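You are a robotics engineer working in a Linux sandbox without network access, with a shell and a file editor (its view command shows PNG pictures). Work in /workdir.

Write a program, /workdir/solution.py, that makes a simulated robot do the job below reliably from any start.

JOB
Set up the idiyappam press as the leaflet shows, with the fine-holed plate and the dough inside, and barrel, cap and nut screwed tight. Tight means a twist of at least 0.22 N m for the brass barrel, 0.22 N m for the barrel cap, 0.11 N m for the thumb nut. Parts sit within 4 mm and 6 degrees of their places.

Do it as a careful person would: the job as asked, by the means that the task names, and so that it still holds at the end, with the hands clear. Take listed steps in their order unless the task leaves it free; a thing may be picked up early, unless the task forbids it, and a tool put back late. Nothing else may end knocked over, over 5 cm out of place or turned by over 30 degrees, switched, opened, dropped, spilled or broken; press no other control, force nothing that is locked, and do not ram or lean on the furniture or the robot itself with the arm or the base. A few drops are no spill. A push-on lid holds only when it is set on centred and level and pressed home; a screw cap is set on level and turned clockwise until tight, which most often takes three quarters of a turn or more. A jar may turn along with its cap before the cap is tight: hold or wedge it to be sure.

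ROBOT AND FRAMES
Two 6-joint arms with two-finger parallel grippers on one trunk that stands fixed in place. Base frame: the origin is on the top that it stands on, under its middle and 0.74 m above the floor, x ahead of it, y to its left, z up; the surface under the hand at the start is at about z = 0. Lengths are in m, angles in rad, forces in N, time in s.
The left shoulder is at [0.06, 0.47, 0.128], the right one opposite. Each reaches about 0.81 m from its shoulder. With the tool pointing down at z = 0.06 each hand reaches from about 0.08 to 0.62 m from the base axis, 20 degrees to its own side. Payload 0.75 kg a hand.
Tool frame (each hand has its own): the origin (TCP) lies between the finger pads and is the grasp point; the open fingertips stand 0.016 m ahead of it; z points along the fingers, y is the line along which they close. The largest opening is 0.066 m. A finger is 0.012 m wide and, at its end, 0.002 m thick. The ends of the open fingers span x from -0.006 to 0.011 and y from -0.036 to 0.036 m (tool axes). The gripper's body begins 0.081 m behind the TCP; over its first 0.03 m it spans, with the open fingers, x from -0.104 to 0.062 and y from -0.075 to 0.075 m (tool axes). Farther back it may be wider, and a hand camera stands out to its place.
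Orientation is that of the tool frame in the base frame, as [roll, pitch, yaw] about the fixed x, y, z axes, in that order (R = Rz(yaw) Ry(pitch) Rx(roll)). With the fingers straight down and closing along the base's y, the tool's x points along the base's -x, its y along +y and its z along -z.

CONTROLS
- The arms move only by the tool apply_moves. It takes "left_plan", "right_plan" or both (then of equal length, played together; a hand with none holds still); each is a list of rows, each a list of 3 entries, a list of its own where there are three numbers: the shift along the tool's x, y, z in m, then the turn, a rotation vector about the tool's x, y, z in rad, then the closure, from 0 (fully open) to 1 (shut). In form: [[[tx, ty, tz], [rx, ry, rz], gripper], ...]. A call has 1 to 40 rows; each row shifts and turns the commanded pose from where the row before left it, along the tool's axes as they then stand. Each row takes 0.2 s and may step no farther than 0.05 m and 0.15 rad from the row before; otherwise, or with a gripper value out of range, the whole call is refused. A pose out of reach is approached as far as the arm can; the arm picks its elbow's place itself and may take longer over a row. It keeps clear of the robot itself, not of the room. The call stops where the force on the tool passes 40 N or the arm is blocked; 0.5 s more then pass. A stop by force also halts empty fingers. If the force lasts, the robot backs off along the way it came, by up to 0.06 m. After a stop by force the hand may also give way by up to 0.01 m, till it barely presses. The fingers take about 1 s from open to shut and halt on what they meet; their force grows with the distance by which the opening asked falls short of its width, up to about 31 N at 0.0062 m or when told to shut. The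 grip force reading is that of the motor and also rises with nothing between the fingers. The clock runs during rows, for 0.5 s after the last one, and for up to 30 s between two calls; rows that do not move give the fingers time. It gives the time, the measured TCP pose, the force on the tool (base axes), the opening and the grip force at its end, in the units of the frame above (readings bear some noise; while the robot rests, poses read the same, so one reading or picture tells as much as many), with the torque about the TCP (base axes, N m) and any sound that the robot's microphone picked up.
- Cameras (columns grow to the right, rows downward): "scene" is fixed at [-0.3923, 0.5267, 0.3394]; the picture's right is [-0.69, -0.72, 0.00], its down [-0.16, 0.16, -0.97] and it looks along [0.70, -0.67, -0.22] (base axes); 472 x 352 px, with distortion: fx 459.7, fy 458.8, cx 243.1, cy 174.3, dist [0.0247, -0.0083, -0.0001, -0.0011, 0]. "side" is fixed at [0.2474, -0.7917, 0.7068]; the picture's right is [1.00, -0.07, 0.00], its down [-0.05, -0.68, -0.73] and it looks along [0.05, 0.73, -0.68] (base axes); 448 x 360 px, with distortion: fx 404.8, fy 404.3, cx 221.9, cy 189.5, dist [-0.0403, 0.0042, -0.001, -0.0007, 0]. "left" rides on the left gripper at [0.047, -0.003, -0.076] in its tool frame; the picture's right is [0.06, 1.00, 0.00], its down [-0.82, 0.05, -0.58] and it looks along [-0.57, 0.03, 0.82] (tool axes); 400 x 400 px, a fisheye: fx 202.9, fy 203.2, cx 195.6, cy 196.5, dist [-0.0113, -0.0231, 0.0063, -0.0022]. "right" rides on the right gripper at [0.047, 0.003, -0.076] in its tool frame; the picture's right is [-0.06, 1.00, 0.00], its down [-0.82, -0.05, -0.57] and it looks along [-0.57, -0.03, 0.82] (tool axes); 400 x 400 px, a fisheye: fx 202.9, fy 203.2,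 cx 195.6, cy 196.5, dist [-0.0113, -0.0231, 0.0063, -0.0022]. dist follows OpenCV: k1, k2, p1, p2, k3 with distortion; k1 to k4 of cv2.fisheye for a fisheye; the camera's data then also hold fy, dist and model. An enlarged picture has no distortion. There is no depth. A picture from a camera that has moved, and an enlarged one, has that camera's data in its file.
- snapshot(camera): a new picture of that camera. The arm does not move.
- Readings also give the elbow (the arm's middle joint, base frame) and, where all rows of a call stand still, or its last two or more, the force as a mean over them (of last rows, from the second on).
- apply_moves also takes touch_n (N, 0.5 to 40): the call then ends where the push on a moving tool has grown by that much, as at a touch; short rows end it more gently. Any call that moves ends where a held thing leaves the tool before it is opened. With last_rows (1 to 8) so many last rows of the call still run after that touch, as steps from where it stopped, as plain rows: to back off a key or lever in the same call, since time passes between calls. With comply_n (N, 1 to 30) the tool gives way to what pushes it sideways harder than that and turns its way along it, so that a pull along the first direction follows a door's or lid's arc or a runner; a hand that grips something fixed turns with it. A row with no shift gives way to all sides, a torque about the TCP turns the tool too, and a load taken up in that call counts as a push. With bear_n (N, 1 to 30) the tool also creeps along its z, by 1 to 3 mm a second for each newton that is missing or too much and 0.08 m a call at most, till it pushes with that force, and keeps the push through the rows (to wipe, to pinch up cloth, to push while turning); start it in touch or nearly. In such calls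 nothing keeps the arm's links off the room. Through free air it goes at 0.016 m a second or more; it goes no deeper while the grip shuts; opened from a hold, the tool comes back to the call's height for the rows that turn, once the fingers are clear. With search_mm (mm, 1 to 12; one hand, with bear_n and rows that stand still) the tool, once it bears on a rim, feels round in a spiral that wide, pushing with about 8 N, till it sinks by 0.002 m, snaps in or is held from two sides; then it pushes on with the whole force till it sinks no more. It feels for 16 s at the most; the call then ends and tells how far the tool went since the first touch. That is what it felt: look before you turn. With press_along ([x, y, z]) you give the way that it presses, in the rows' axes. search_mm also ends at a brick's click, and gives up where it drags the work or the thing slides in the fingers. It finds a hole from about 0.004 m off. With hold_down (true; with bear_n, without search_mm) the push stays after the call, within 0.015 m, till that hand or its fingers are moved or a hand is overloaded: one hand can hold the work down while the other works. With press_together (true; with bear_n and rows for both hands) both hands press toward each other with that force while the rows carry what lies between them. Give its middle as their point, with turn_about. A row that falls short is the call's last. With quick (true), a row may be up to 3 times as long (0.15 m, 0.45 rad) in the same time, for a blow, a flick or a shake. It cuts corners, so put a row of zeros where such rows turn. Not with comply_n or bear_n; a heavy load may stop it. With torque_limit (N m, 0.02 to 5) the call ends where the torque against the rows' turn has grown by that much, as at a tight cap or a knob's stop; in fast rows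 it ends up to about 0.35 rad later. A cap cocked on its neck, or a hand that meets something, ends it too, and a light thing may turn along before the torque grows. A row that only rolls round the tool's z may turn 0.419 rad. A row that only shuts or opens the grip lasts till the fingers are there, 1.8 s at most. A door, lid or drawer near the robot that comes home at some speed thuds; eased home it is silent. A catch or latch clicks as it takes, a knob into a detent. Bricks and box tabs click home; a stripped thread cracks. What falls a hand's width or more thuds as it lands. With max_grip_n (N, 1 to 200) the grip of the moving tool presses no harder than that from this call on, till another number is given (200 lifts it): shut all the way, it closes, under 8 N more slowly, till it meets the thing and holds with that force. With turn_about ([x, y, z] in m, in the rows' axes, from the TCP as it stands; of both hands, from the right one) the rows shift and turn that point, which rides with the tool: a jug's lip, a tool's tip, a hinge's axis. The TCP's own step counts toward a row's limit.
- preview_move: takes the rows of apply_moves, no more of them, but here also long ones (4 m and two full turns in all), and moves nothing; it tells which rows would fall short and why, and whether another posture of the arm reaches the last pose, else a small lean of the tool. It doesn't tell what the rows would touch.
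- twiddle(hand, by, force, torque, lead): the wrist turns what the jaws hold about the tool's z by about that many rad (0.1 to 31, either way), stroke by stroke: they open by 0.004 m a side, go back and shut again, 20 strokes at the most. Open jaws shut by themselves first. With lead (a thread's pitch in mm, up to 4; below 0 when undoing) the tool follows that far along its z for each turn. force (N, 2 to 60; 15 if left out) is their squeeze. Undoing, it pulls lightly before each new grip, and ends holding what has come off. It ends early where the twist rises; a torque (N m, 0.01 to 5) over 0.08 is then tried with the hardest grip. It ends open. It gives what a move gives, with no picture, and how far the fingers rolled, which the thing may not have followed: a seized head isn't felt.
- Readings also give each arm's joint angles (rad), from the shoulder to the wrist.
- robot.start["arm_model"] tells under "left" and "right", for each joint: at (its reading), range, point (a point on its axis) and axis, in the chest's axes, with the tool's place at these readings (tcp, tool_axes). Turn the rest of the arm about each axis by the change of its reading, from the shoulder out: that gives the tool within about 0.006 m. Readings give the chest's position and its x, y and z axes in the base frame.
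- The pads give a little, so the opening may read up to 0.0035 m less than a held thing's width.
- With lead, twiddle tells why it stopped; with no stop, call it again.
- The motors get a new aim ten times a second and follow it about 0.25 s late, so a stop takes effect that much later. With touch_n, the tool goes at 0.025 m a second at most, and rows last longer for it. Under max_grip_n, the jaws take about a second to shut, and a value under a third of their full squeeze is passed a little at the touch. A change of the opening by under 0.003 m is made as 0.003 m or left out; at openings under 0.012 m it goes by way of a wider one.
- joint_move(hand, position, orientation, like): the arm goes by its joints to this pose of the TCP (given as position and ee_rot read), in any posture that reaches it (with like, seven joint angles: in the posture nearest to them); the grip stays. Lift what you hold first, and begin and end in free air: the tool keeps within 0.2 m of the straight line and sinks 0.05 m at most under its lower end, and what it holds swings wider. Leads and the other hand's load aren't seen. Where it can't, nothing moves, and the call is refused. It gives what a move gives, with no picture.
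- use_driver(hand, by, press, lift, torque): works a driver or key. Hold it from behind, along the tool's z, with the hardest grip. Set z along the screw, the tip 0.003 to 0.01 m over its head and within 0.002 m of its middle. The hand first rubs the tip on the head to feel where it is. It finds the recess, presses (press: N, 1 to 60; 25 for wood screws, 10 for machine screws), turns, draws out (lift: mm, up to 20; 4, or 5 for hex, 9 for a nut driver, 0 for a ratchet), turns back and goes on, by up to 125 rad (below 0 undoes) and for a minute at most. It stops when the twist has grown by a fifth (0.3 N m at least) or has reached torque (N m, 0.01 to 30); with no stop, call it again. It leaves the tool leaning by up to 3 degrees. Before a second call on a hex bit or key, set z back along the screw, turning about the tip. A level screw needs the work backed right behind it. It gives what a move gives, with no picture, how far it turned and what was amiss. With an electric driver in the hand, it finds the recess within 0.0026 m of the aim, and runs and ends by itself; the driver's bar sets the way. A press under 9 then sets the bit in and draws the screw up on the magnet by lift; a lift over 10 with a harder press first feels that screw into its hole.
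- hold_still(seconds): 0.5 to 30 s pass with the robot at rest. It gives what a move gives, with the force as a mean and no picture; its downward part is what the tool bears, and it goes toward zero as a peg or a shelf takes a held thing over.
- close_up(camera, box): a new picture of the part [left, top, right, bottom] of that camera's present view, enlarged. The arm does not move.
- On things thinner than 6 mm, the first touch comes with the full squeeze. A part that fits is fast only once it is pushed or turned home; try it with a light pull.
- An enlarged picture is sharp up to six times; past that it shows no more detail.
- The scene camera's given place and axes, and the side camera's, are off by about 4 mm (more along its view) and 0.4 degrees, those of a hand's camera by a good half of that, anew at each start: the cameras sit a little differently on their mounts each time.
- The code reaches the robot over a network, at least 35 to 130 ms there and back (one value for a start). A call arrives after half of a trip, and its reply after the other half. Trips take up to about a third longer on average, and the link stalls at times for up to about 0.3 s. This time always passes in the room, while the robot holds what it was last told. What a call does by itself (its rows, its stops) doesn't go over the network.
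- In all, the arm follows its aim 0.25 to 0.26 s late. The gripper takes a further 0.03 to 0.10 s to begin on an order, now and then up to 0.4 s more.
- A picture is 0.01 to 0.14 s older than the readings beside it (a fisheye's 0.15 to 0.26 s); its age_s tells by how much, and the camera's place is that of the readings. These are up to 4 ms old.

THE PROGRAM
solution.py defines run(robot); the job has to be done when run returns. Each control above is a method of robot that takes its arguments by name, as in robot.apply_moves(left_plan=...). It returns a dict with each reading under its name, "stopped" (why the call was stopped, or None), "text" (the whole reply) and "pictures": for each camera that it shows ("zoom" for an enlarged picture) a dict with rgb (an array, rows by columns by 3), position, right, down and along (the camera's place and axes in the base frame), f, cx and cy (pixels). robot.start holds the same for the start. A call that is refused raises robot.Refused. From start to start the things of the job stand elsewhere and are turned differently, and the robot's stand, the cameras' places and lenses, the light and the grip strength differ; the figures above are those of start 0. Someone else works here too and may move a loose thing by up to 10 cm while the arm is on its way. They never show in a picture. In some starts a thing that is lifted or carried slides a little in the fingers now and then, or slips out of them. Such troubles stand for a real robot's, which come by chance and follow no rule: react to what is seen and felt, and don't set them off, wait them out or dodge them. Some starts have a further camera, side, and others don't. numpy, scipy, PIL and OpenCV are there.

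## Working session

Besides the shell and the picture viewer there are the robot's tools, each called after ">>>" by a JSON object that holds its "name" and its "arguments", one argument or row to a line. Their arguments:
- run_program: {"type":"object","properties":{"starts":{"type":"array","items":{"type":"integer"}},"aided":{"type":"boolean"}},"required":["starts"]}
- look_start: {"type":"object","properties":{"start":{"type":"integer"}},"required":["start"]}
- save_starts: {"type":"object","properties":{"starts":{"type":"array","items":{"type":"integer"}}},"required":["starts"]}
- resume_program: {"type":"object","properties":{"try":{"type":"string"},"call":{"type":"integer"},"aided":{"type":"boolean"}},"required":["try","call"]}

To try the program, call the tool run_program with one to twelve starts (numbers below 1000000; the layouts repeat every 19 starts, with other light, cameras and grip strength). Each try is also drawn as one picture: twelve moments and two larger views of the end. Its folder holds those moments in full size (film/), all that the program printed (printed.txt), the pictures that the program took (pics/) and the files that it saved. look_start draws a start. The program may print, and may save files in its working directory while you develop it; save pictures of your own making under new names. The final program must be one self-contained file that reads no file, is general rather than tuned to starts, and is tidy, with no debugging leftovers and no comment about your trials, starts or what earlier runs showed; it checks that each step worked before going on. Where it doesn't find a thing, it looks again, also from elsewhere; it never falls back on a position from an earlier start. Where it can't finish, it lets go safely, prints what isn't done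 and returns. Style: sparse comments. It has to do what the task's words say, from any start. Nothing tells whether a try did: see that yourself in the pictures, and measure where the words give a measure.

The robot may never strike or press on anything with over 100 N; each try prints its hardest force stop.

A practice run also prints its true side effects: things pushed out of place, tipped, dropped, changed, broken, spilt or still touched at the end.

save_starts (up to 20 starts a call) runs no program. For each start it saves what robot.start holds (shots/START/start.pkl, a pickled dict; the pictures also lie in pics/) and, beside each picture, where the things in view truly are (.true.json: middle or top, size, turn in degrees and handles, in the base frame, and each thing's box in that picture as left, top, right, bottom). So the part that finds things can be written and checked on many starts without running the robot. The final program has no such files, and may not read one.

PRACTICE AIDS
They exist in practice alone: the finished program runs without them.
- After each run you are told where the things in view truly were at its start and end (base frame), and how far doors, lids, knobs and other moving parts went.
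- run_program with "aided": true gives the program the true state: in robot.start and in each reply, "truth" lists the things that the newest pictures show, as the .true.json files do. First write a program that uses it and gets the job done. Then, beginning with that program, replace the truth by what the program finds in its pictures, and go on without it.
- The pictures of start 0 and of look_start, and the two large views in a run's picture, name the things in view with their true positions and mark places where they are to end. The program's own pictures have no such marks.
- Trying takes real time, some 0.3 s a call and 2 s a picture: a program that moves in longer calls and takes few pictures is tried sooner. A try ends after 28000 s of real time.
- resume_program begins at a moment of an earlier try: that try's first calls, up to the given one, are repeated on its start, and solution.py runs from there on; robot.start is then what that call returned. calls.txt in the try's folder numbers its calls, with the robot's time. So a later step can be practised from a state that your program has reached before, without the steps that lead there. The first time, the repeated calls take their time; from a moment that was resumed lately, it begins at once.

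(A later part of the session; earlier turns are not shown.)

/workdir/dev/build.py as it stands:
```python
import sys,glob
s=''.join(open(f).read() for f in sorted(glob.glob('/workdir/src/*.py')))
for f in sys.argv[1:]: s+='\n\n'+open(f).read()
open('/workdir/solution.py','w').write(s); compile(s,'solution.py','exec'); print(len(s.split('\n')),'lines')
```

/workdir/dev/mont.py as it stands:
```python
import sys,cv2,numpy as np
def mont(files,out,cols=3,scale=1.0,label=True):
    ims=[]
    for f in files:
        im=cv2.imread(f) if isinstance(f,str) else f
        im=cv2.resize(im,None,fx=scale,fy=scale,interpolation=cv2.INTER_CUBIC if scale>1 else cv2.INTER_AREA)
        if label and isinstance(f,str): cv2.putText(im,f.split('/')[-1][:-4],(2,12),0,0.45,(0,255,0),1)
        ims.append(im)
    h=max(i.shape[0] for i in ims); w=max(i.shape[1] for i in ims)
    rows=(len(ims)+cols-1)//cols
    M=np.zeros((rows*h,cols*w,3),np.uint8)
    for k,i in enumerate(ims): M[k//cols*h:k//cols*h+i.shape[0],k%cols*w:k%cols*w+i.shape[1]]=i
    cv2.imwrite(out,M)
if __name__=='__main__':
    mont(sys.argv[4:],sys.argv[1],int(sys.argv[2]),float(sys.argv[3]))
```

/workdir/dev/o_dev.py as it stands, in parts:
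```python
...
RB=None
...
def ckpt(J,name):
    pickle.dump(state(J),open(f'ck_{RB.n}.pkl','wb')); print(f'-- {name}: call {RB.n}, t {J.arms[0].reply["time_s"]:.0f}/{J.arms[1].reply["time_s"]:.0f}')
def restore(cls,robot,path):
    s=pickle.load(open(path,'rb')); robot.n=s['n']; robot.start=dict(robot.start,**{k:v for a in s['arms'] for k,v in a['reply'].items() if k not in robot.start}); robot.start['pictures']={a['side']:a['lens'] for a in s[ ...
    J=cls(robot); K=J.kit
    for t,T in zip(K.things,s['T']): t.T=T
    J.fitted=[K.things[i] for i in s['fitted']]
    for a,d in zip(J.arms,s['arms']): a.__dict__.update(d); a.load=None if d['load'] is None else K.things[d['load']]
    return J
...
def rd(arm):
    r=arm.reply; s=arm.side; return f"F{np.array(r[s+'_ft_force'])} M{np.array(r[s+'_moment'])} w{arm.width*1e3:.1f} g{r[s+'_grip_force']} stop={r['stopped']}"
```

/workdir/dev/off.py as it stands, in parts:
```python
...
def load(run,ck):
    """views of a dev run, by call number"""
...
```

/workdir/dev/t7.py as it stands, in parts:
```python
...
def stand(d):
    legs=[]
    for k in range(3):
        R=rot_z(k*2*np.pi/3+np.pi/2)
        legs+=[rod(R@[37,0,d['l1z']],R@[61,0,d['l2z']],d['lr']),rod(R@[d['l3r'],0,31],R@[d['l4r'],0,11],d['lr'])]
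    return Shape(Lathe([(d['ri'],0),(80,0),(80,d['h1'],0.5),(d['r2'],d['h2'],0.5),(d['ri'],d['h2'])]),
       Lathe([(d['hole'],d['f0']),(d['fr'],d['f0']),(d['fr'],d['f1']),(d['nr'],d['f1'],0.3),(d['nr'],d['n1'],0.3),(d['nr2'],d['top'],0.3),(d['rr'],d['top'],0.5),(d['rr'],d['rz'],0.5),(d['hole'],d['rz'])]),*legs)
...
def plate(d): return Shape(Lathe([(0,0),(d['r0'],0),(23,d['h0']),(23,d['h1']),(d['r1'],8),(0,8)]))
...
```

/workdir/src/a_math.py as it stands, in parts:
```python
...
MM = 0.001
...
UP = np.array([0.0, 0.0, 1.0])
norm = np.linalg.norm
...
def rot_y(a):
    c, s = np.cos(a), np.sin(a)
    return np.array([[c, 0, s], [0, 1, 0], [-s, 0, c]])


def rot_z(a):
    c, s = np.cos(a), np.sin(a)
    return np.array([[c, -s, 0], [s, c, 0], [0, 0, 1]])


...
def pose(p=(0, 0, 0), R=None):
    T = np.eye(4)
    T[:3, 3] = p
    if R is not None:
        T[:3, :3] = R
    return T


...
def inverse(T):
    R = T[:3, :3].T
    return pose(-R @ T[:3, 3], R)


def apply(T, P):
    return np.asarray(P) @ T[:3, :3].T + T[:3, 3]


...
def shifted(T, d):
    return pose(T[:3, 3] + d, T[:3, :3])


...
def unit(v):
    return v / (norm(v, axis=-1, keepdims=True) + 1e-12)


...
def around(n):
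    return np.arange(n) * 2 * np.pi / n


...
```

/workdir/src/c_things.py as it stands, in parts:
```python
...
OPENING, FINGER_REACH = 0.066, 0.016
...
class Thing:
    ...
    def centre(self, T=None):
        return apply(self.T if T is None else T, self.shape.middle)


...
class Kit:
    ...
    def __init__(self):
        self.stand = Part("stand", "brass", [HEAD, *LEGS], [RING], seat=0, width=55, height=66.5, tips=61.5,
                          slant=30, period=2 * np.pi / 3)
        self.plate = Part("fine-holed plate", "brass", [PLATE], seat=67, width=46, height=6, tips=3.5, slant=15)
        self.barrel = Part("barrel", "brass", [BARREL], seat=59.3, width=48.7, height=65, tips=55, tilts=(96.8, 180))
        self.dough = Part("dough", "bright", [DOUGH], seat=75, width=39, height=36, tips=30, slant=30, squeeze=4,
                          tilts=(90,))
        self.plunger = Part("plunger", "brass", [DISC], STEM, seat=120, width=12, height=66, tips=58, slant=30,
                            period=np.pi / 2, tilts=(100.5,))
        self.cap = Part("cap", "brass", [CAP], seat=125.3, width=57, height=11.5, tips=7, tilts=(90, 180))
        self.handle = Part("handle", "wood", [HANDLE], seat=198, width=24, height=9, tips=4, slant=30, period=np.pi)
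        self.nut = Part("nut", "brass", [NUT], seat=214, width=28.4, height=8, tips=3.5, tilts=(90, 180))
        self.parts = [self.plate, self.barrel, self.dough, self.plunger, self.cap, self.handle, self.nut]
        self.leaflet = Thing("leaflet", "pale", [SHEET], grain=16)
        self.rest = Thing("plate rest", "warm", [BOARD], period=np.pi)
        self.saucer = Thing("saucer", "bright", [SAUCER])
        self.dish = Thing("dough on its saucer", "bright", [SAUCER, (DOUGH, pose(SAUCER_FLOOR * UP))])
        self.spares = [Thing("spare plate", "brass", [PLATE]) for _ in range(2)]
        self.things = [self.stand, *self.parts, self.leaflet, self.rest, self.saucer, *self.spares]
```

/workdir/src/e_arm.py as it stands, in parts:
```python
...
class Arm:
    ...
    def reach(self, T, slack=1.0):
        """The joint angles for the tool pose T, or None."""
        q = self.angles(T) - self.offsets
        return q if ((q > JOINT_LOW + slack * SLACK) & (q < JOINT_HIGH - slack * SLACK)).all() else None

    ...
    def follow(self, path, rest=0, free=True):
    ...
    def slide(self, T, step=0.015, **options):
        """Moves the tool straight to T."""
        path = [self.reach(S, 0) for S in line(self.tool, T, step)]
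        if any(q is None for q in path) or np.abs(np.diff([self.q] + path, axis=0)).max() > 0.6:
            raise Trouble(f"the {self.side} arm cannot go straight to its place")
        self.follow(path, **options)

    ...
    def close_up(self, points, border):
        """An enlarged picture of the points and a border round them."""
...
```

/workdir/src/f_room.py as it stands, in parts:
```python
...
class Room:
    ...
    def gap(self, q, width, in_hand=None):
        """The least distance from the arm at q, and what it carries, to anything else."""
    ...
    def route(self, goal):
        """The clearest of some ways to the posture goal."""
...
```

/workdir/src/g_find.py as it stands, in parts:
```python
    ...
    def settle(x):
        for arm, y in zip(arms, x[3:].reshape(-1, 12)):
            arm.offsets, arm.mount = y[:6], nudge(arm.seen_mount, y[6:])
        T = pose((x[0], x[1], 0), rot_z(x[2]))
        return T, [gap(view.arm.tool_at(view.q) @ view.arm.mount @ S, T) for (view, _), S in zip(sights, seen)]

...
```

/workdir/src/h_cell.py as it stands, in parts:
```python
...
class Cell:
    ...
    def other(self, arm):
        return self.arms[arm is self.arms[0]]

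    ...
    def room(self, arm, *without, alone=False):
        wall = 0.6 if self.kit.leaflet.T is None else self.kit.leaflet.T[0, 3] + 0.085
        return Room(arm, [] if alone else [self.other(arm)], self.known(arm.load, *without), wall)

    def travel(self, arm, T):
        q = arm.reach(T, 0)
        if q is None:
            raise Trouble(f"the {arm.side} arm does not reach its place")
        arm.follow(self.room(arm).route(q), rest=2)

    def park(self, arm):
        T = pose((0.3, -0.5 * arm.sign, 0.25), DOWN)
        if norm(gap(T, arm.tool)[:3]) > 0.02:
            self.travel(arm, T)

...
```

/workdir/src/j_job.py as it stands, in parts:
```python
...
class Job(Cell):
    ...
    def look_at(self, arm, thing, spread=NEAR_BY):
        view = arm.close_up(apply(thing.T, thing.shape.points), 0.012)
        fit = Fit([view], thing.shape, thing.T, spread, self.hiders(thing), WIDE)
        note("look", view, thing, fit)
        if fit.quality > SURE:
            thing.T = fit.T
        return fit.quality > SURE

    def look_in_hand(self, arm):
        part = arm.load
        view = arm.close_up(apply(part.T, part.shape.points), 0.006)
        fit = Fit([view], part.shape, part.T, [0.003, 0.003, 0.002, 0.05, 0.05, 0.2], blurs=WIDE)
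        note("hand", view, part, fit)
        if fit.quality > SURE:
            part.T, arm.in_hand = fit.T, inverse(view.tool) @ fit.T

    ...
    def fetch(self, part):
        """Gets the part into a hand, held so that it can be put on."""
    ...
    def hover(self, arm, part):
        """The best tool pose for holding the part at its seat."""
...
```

>>> {"name": "resume_program", "arguments": {
  "try": "012_start0",
  "call": 58,
  "aided": true
}}

```text
start 0: the program ran to its end; ended at 146 s after 25 calls; force stops 0; side effects: none; picture: runs/014_start0/film.png
truly, at the start (base frame, m): press stand middle [0.288, -0.08, 0.036], turned -119.0 degrees; fine-holed plate middle [0.416, 0.177, 0.026], turned -92.0 degrees; dough roll middle [0.211, 0.283, 0.027], turned -58.0 degrees; brass plunger middle [0.253, -0.29, 0.053], turned 158.0 degrees; cross handle middle [0.437, -0.178, 0.008], turned -89.0 degrees; brass barrel middle [0.24, 0.124, 0.029], turned 37.0 degrees; barrel cap middle [0.287, -0.397, 0.012], turned 59.0 degrees; thumb nut middle [0.536, -0.312, 0.01], turned -102.0 degrees; slotted plate middle [0.413, 0.097, 0.026], turned -62.0 degrees; plate rest middle [0.416, 0.177, 0.011], turned -92.0 degrees; star plate middle [0.418, 0.257, 0.026], turned -92.0 degrees; leaflet middle [0.645, -0.022, 0.133], turned -84.0 degrees; steel saucer middle [0.211, 0.283, 0.006], turned -58.0 degrees
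truly, at the end (base frame, m): press stand middle [0.288, -0.08, 0.036], turned -119.0 degrees; fine-holed plate middle [0.287, -0.081, 0.072], turned -100.0 degrees; dough roll middle [0.211, 0.283, 0.027], turned -58.0 degrees; brass plunger middle [0.253, -0.29, 0.053], turned 158.0 degrees; cross handle middle [0.437, -0.178, 0.008], turned -89.0 degrees; brass barrel middle [0.24, 0.124, 0.029], turned 37.0 degrees; barrel cap middle [0.287, -0.397, 0.012], turned 59.0 degrees; thumb nut middle [0.536, -0.312, 0.01], turned -102.0 degrees; slotted plate middle [0.413, 0.097, 0.026], turned -62.0 degrees; plate rest middle [0.416, 0.177, 0.011], turned -92.0 degrees; leaflet middle [0.645, -0.022, 0.133], turned -84.0 degrees; star plate middle [0.418, 0.257, 0.026], turned -92.0 degrees; steel saucer middle [0.211, 0.283, 0.006], turned -58.0 degrees
hop fine-holed plate left tilt 15 None
 look fine-ho q0.79 d [ 1.4  2.4 -0.7  0.5  1.3 -4.7] err [ 1.6  1.9 -0.7] #61
 look fine-ho q0.80 d [ 0.1  0.5  0.2 -0.2  0.3  5.4] err [ 1.7  2.5 -0.5] #63
 grip miss [-0.2 -0.5  1.   0.  -0.1  0. ]
 look fine-ho q0.81 d [ 0.4 -0.  -0.5 -0.2  0.   6.4] err [ 2.1  2.5 -1. ] #68
 hand fine-ho q0.78 d [-0.  -0.2 -0.4  0.4 -0.2  1.7] err [ 2.4  1.5 -1.8] #71
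F[ 0.8 -1.7 -4.2] M[-0.11 -0.08  0.06] w44.3 g30.6 stop=None
-- plate in hand: call 71, t 133/81
 hand fine-ho q0.83 d [ 0.   0.1  0.  -0.   0.1  4. ] err [ 2.6  1.3 -0.1] #73
 look stand q0.73 d [ 0.   0.5 -0.3 -0.1  0.3 -0.2] err [ 2.  -0.1 -0.3] #74
hover miss [ 0.09  0.19 -8.97] F[  7.5 -13.3  -0.4] M[ 0.09  0.1  -0.06] w44.3 g31.3 stop=None
-- hover: call 77, t 141/81
down miss [ 0.   -0.05 -2.87] F[ 2.4 -6.2 -1.7] M[0.11 0.03 0.  ] w44.3 g31.2 stop=None
 hand fine-ho q0.61 d [ 0.5  0.9  0.3 -1.2  1.  -2.9] err [ 3.8  2.1 -0.1] #79
 look fine-ho q0.30 d [ 1.   2.1  3.2 -5.2  1.4  0.7] err [4.2 3.5 1.9] #82
 look stand q0.74 d [-0.3 -0.1  0.3 -0.2  0.1 -0.2] err [ 1.8 -0.   0.1] #83
-- plate on: call 83, t 146/81
```

```bash
cd /workdir && python3 dev/mont.py /tmp/m.png 4 1.2 runs/014_start0/v0{61,68,71,73,74,79,82,83}*.png
```

```text
(no output)
```

View /tmp/m.png

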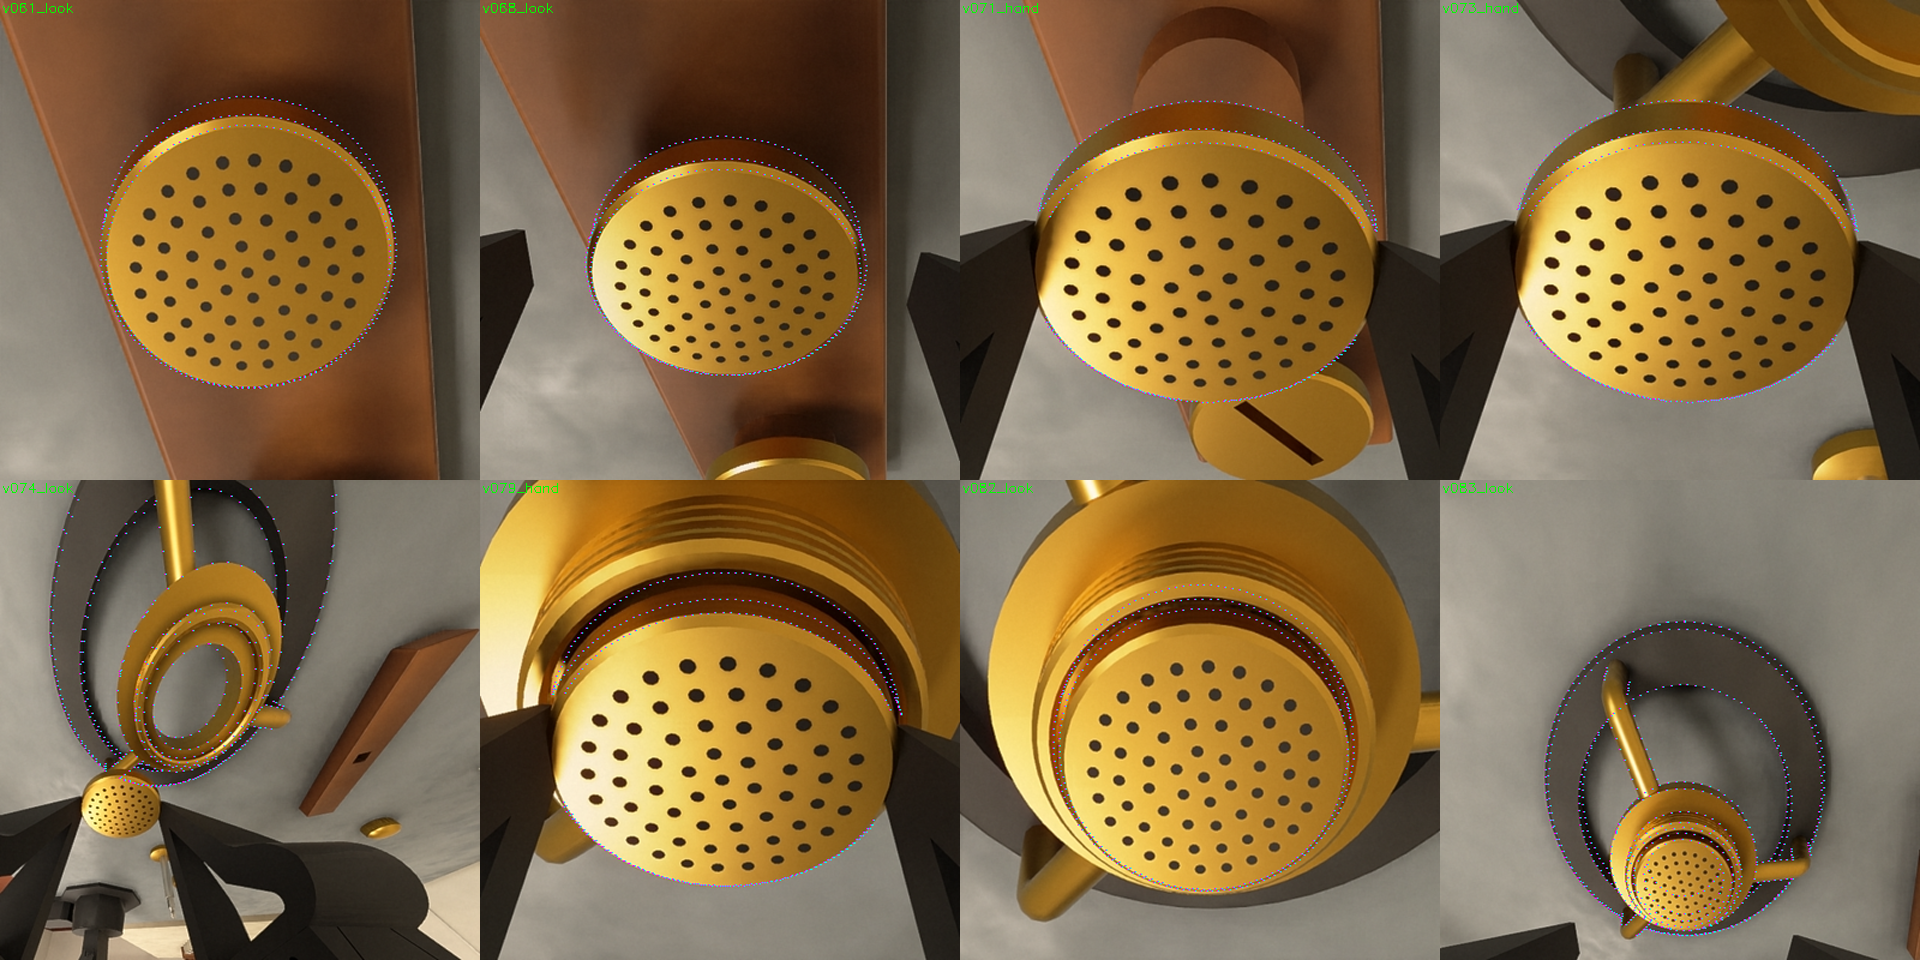

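```bash
cd /workdir && sed -i 's/seat=67, width=46/seat=68, width=46/' src/c_things.py && cat >> dev/o_dev.py <<'E'
def tr(name):
    t=RB.truth[name]; return f"{name} {t['centre']} yaw {t['yaw']} tilt {t['tilt']}"
def extra(r):
    return ' | '.join(l for l in r['text'].split('\n') if not l.startswith(('left_','right_','chest','time_s')))[:400]
E
cat > dev/o_b.py <<'E'
def go(robot):
    J=restore(Job,robot,'/workdir/runs/014_start0/ck_83.pkl'); K=J.kit; K.plate.T=K.stand.T@pose(K.plate.seat*UP)
    part=K.barrel; arm=J.fetch(part); print(rd(arm),arm.in_hand[:3,3]*1e3,arm.in_hand[:3,2]); ckpt(J,'in hand')
    T,look=J.hover(arm,part); J.travel(arm,look); J.look_in_hand(arm); S=K.stand.T; J.look_at(arm,K.stand); T=K.stand.T@inverse(S)@T
    tool=T@inverse(arm.in_hand)
    arm.settle(shifted(tool,18*MM*UP),0.5*MM); print('hover miss',gap(T,part.T)*[1e3,1e3,1e3,57,57,57],rd(arm)); ckpt(J,'hover')
    arm.slide(shifted(tool,0*MM*UP),step=0.002,rest=2,free=False); print('down miss',gap(T,part.T)[:3]*1e3,rd(arm))
    J.look_in_hand(arm); print(tr('brass barrel'),tr('press stand')); ckpt(J,'down')
E
python3 dev/build.py dev/o_dev.py dev/o_b.py
```

```text
1359 lines
```

>>> {"name": "resume_program", "arguments": {
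  "try": "014_start0",
  "call": 83,
  "aided": true
}}

```text
start 0: the program ran to its end; ended at 184 s after 21 calls; force stops 0; side effects: none; picture: runs/015_start0/film.png
truly, at the start (base frame, m): press stand middle [0.288, -0.08, 0.036], turned -119.0 degrees; fine-holed plate middle [0.416, 0.177, 0.026], turned -92.0 degrees; dough roll middle [0.211, 0.283, 0.027], turned -58.0 degrees; brass plunger middle [0.253, -0.29, 0.053], turned 158.0 degrees; cross handle middle [0.437, -0.178, 0.008], turned -89.0 degrees; brass barrel middle [0.24, 0.124, 0.029], turned 37.0 degrees; barrel cap middle [0.287, -0.397, 0.012], turned 59.0 degrees; thumb nut middle [0.536, -0.312, 0.01], turned -102.0 degrees; slotted plate middle [0.413, 0.097, 0.026], turned -62.0 degrees; plate rest middle [0.416, 0.177, 0.011], turned -92.0 degrees; star plate middle [0.418, 0.257, 0.026], turned -92.0 degrees; leaflet middle [0.645, -0.022, 0.133], turned -84.0 degrees; steel saucer middle [0.211, 0.283, 0.006], turned -58.0 degrees
truly, at the end (base frame, m): press stand middle [0.288, -0.08, 0.036], turned -119.0 degrees; fine-holed plate middle [0.287, -0.081, 0.072], turned -100.0 degrees; dough roll middle [0.211, 0.283, 0.027], turned -58.0 degrees; brass plunger middle [0.253, -0.29, 0.053], turned 158.0 degrees; cross handle middle [0.437, -0.178, 0.008], turned -89.0 degrees; brass barrel middle [0.188, 0.049, 0.04], turned 45.0 degrees; barrel cap middle [0.287, -0.397, 0.012], turned 59.0 degrees; thumb nut middle [0.536, -0.312, 0.01], turned -102.0 degrees; slotted plate middle [0.413, 0.097, 0.026], turned -62.0 degrees; steel saucer middle [0.211, 0.283, 0.006], turned -58.0 degrees; plate rest middle [0.416, 0.177, 0.011],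 turned -92.0 degrees; star plate middle [0.418, 0.257, 0.026], turned -92.0 degrees; steel canister middle [0.69, 0.52, 0.068], turned -76.0 degrees; leaflet middle [0.645, -0.022, 0.133], turned -84.0 degrees
hop barrel left tilt 45 (array([0.19, 0.05]), 0)
 look barrel q0.69 d [ 1.   0.  -0.  -0.4  0.5  0.4] err [ 2.3  0.6 -0.9] #86
 look barrel q0.69 d [ 0.4 -0.1 -0.2  0.  -0.   0. ] err [ 2.6  0.5 -1.1] #88
 grip miss [ 0.5 -0.5  0.8 -0.2 -0.1  0.2]
 look barrel q0.70 d [-0.1  0.2  0.  -0.1  0.1 -0. ] err [ 2.5  0.6 -1.2] #91
 hand barrel q0.45 d [ 1.8  1.3  0.4  9.6  6.3 -1.3] err [ 4.2  1.7 -0.5] #94
 hand barrel q0.48 d [ 0.4  0.5  2.1 -0.6  0.6 -9.7] err [2.7 0.5 2.6] #96
 look barrel q0.71 d [-0.2 -1.1  0.3 -0.6  0.2  2.3] err [1.9 0.2 0.3] #100
hop barrel right tilt 15 (array([ 0.19, -0.21]), 0)
 look barrel q0.23 d [ 0.1  1.1 13.   0.7 -0.4  0.7] err [ 1.7  0.8 13.4] #104
Traceback (most recent call last):
  File "solution.py", line 1329, in run
    try: go(RB)
         ~~^^^^
  File "solution.py", line 1353, in go
    part=K.barrel; arm=J.fetch(part); print(rd(arm),arm.in_hand[:3,3]*1e3,arm.in_hand[:3,2]); ckpt(J,'in hand')
                       ~~~~~~~^^^^^^
  File "solution.py", line 1247, in fetch
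    self.pick(arm, part, G)
    ~~~~~~~~~^^^^^^^^^^^^^^
  File "solution.py", line 1208, in pick
    raise Trouble(f"the {part.name} is not where it was")
<run_path>.Trouble: the barrel is not where it was
```

```bash
cd /workdir && python3 dev/mont.py /tmp/m.png 3 1.5 runs/015_start0/v{086,091,094,096,100,104}*.png
```

```text
(no output)
```

View /tmp/m.png

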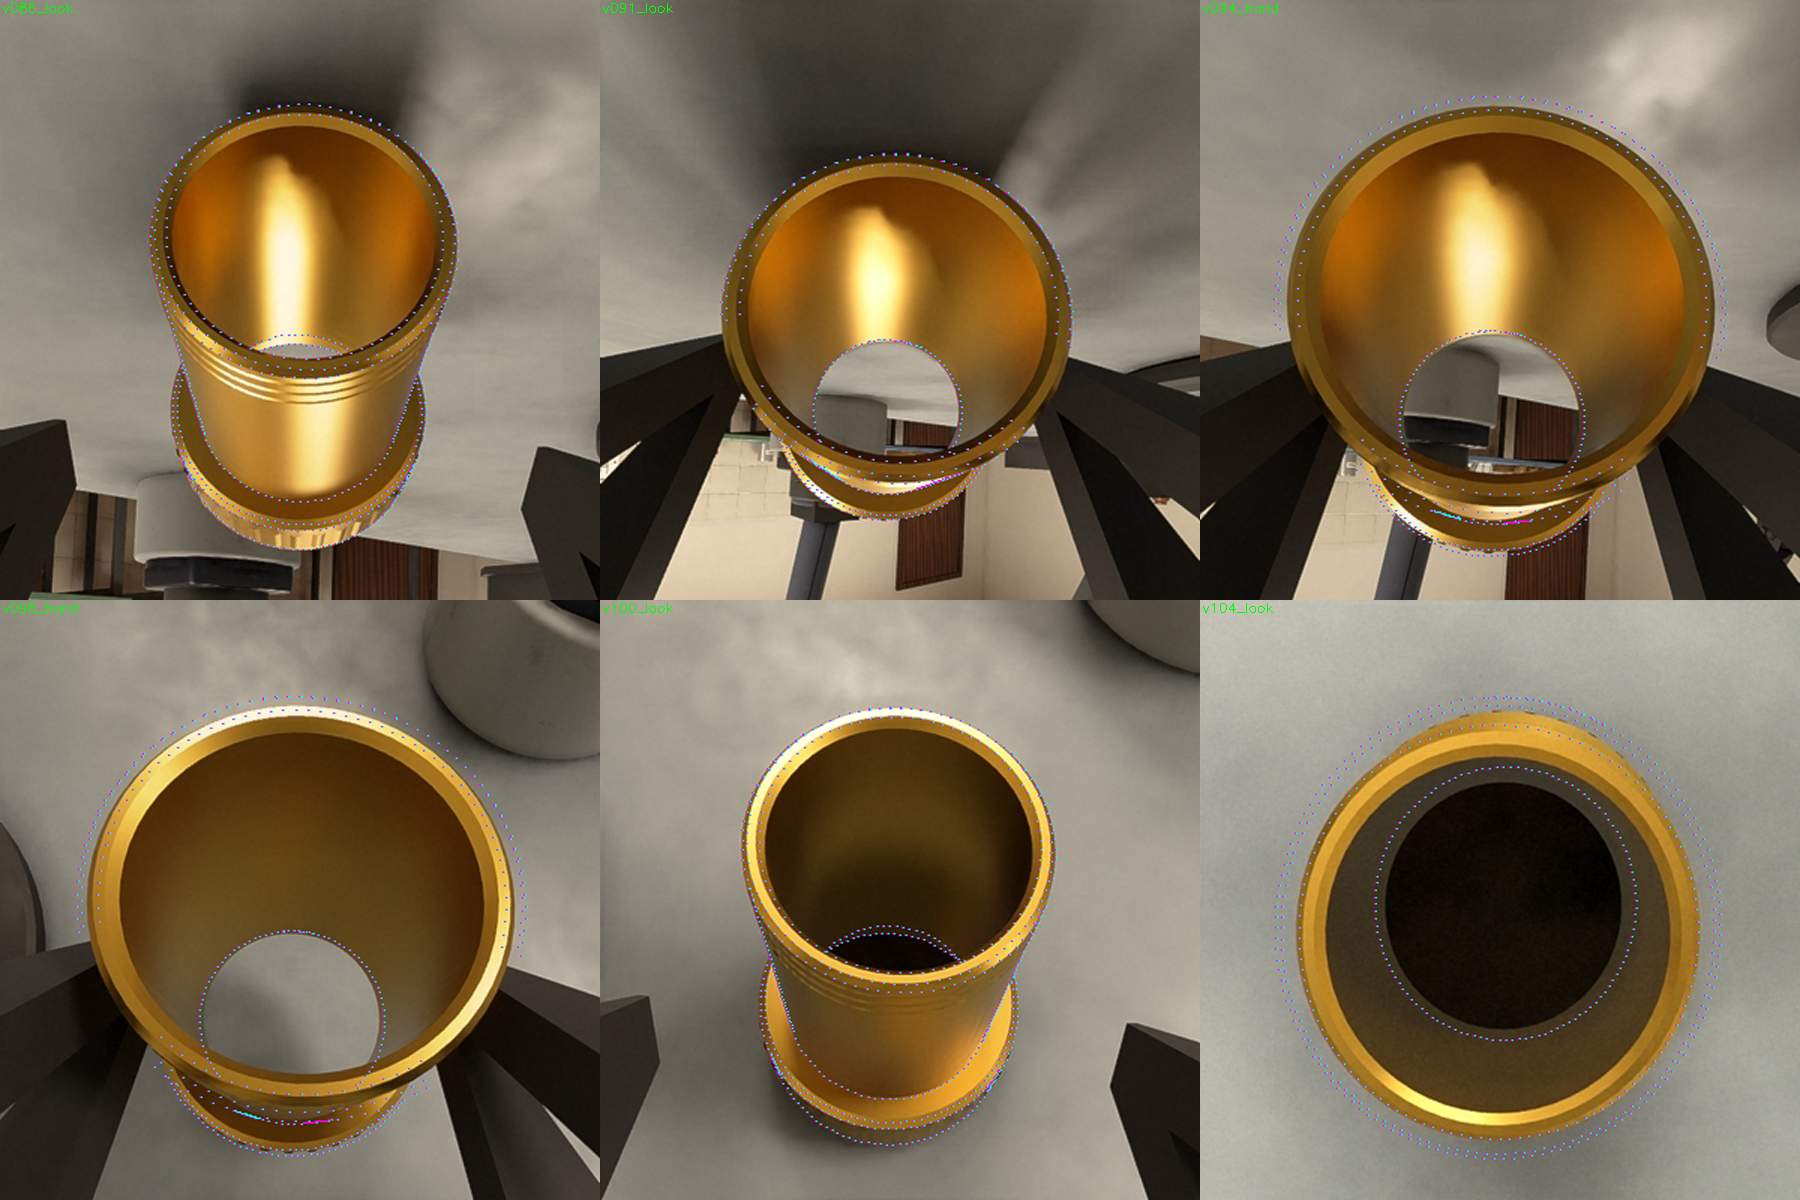

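```bash
cd /workdir && cat > dev/o_c.py <<'E'
def go(robot):
    J=restore(Job,robot,'/workdir/runs/012_start0/ck_58.pkl'); K=J.kit; rec=[]
    for arm,things in ((J.arms[0],[K.plate,K.barrel,K.dough]),(J.arms[1],[K.stand,K.plunger,K.cap,K.nut,K.handle])):
        J.park(J.other(arm)); room=J.room(arm)
        for t in things:
            c=t.centre() if t is not K.stand else t.T[:3,3]+0.06*UP; pool=[]
            for tilt,az,roll,d,x in itertools.product((0,0.3,0.6,0.9),around(8),around(8),(0.05,0.08,0.12,0.17),(0.0,0.045)):
                T=pose(c,rot_z(az)@rot_y(np.pi-tilt)@rot_z(roll))@pose((-x,0,-d)); q=arm.reach(T)
                if q is not None and room.gap(q,OPENING)>0.018:
                    e=(T@arm.mount)[:3,3]-c; pool.append((q,np.r_[unit(e),2.5*norm(e)]))
            F=np.array([p[1] for p in pool]); ch=[int(np.argmax(F[:,2]-F[:,3]))]
            while len(ch)<7: ch.append(int((np.min([norm(F-F[i],axis=1) for i in ch],0)-0.5*F[:,3]).argmax()))
            for i in sorted(ch,key=lambda i:pool[i][0][5]):
                try: arm.follow(room.route(pool[i][0]),rest=3)
                except Trouble as e: print(e); continue
                P=apply(t.T,t.shape.points if t is not K.stand else t.shape.pieces[0])
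                arm.close_up(P,0.005); rec.append((t.name,RB.n))
                if t is K.plunger: arm.close_up(apply(t.T,t.shape.points[t.shape.points[:,2]>0.07]),0.005); rec.append((t.name,RB.n))
    pickle.dump(rec,open('rec.pkl','wb')); print(len(rec))
E
python3 dev/build.py dev/o_dev.py dev/o_c.py
```

```text
1370 lines
```

>>> {"name": "resume_program", "arguments": {
  "try": "012_start0",
  "call": 58,
  "aided": true
}}

```text
start 0: the program ran to its end; ended at 441 s after 128 calls; force stops 0; side effects: none; picture: runs/016_start0/film.png
truly, at the start (base frame, m): press stand middle [0.288, -0.08, 0.036], turned -119.0 degrees; fine-holed plate middle [0.416, 0.177, 0.026], turned -92.0 degrees; dough roll middle [0.211, 0.283, 0.027], turned -58.0 degrees; brass plunger middle [0.253, -0.29, 0.053], turned 158.0 degrees; cross handle middle [0.437, -0.178, 0.008], turned -89.0 degrees; brass barrel middle [0.24, 0.124, 0.029], turned 37.0 degrees; barrel cap middle [0.287, -0.397, 0.012], turned 59.0 degrees; thumb nut middle [0.536, -0.312, 0.01], turned -102.0 degrees; slotted plate middle [0.413, 0.097, 0.026], turned -62.0 degrees; plate rest middle [0.416, 0.177, 0.011], turned -92.0 degrees; star plate middle [0.418, 0.257, 0.026], turned -92.0 degrees; leaflet middle [0.645, -0.022, 0.133], turned -84.0 degrees; steel saucer middle [0.211, 0.283, 0.006], turned -58.0 degrees
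truly, at the end (base frame, m): press stand middle [0.288, -0.08, 0.036], turned -119.0 degrees; fine-holed plate middle [0.416, 0.177, 0.026], turned -92.0 degrees; dough roll middle [0.211, 0.283, 0.027], turned -58.0 degrees; brass plunger middle [0.253, -0.29, 0.053], turned 158.0 degrees; cross handle middle [0.437, -0.178, 0.008], turned -89.0 degrees; brass barrel middle [0.24, 0.124, 0.029], turned 37.0 degrees; barrel cap middle [0.287, -0.397, 0.012], turned 59.0 degrees; thumb nut middle [0.536, -0.312, 0.01], turned -102.0 degrees; leaflet middle [0.645, -0.022, 0.133], turned -84.0 degrees; steel saucer middle [0.211, 0.283, 0.006], turned -58.0 degrees; star plate middle [0.418, 0.257, 0.026], turned -92.0 degrees; slotted plate middle [0.413, 0.097, 0.026], turned -62.0 degrees; plate rest middle [0.416, 0.177, 0.011], turned -92.0 degrees; steel canister middle [0.69, 0.52, 0.068], turned -76.0 degrees
63
```

```bash
cd /workdir && cat > dev/t21.py <<'E'
exec(open('/workdir/dev/off.py').read())
V,K,A,log=load('016_start0','012_start0/ck_58.pkl'); rec=pickle.load(open('/workdir/runs/016_start0/rec.pkl','rb'))
ims=[V[n].rgb[:,:,::-1].copy() for name,n in rec if name in sys.argv[2:]]
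mont(ims,'/tmp/m.png',int(sys.argv[1]),1)
E
python3 dev/t21.py 5 barrel stand
```

```text
(no output)
```

View /tmp/m.png

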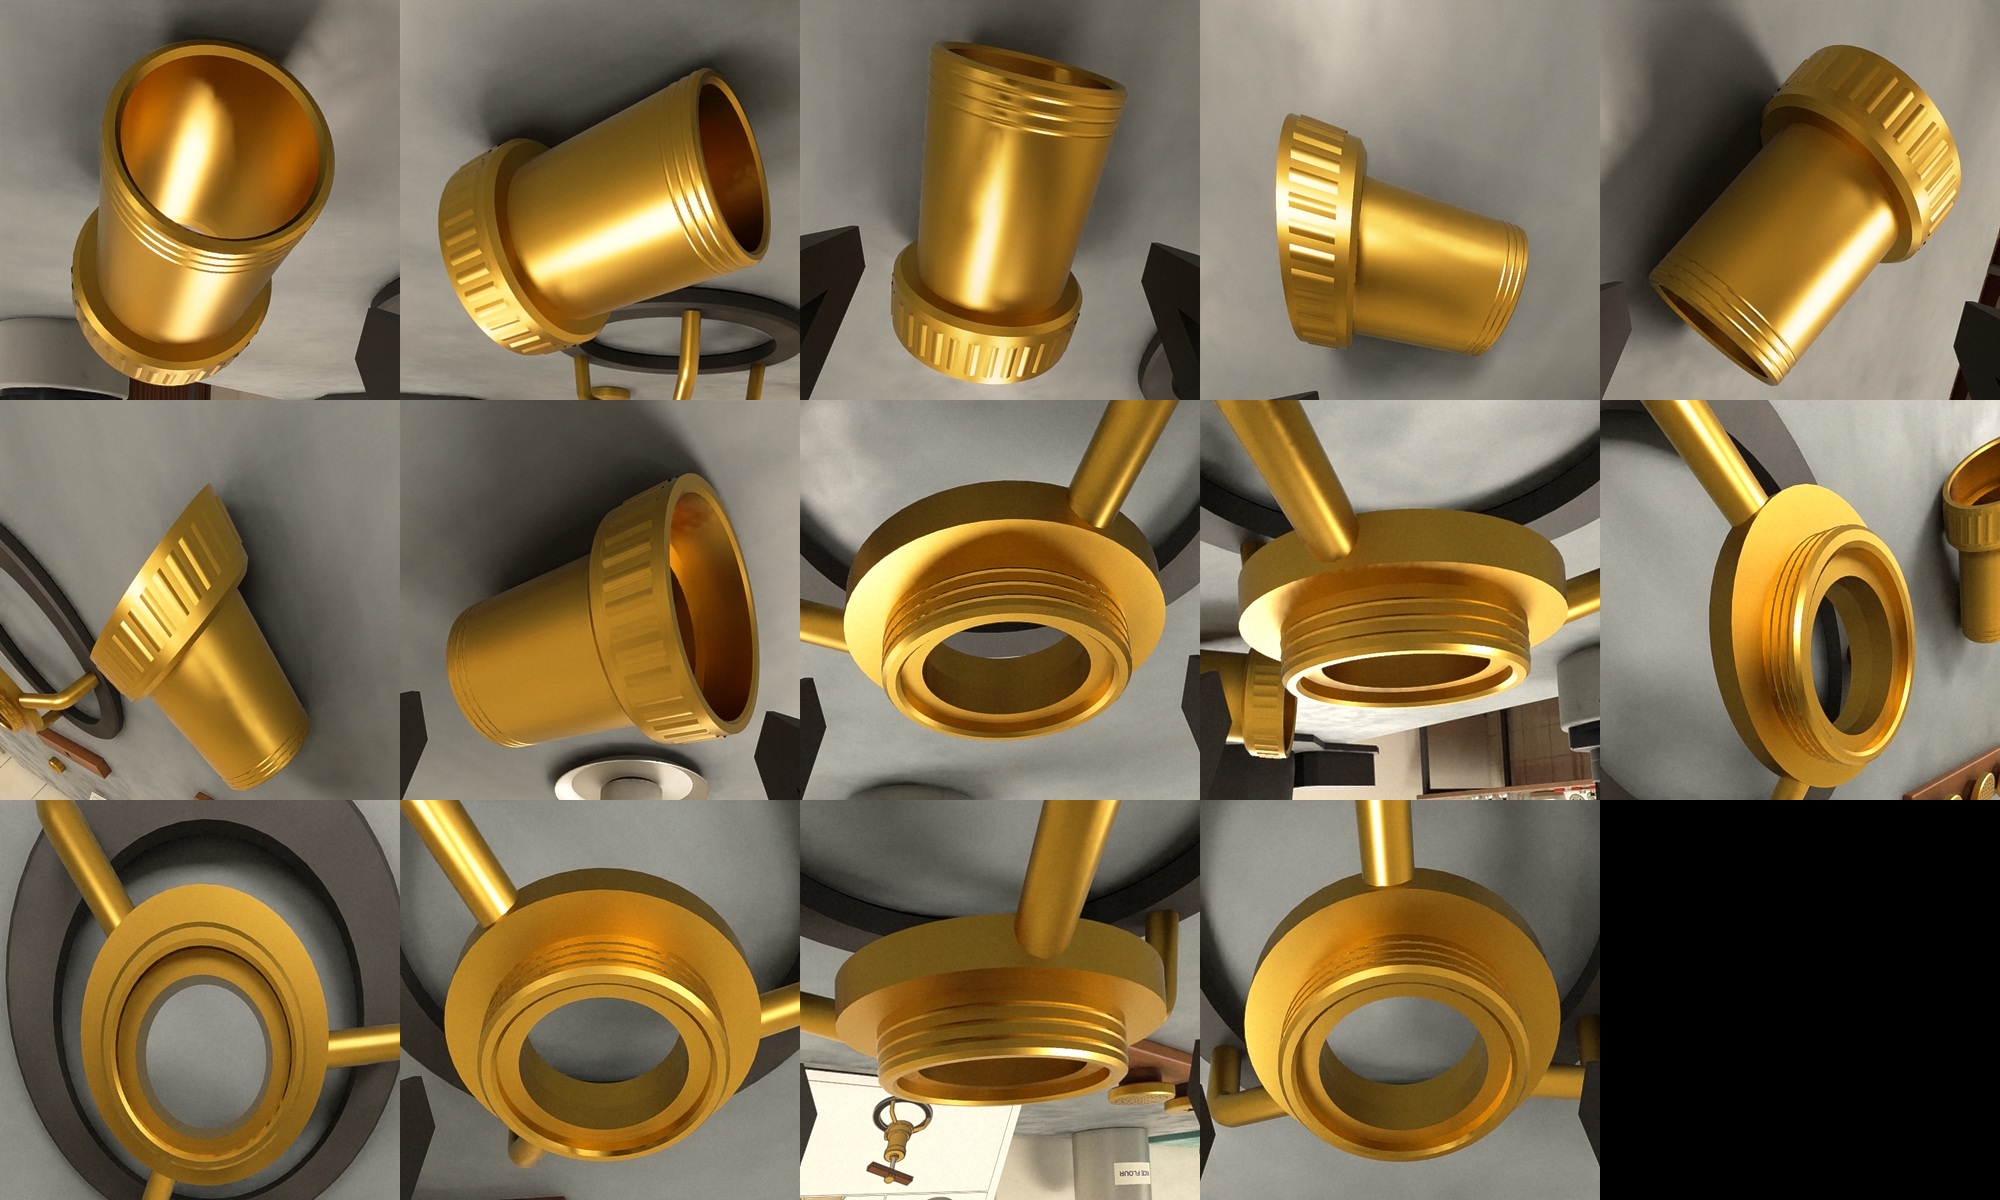

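```bash
cd /workdir && python3 dev/t21.py 7 plunger cap nut dough
```

```text
(no output)
```

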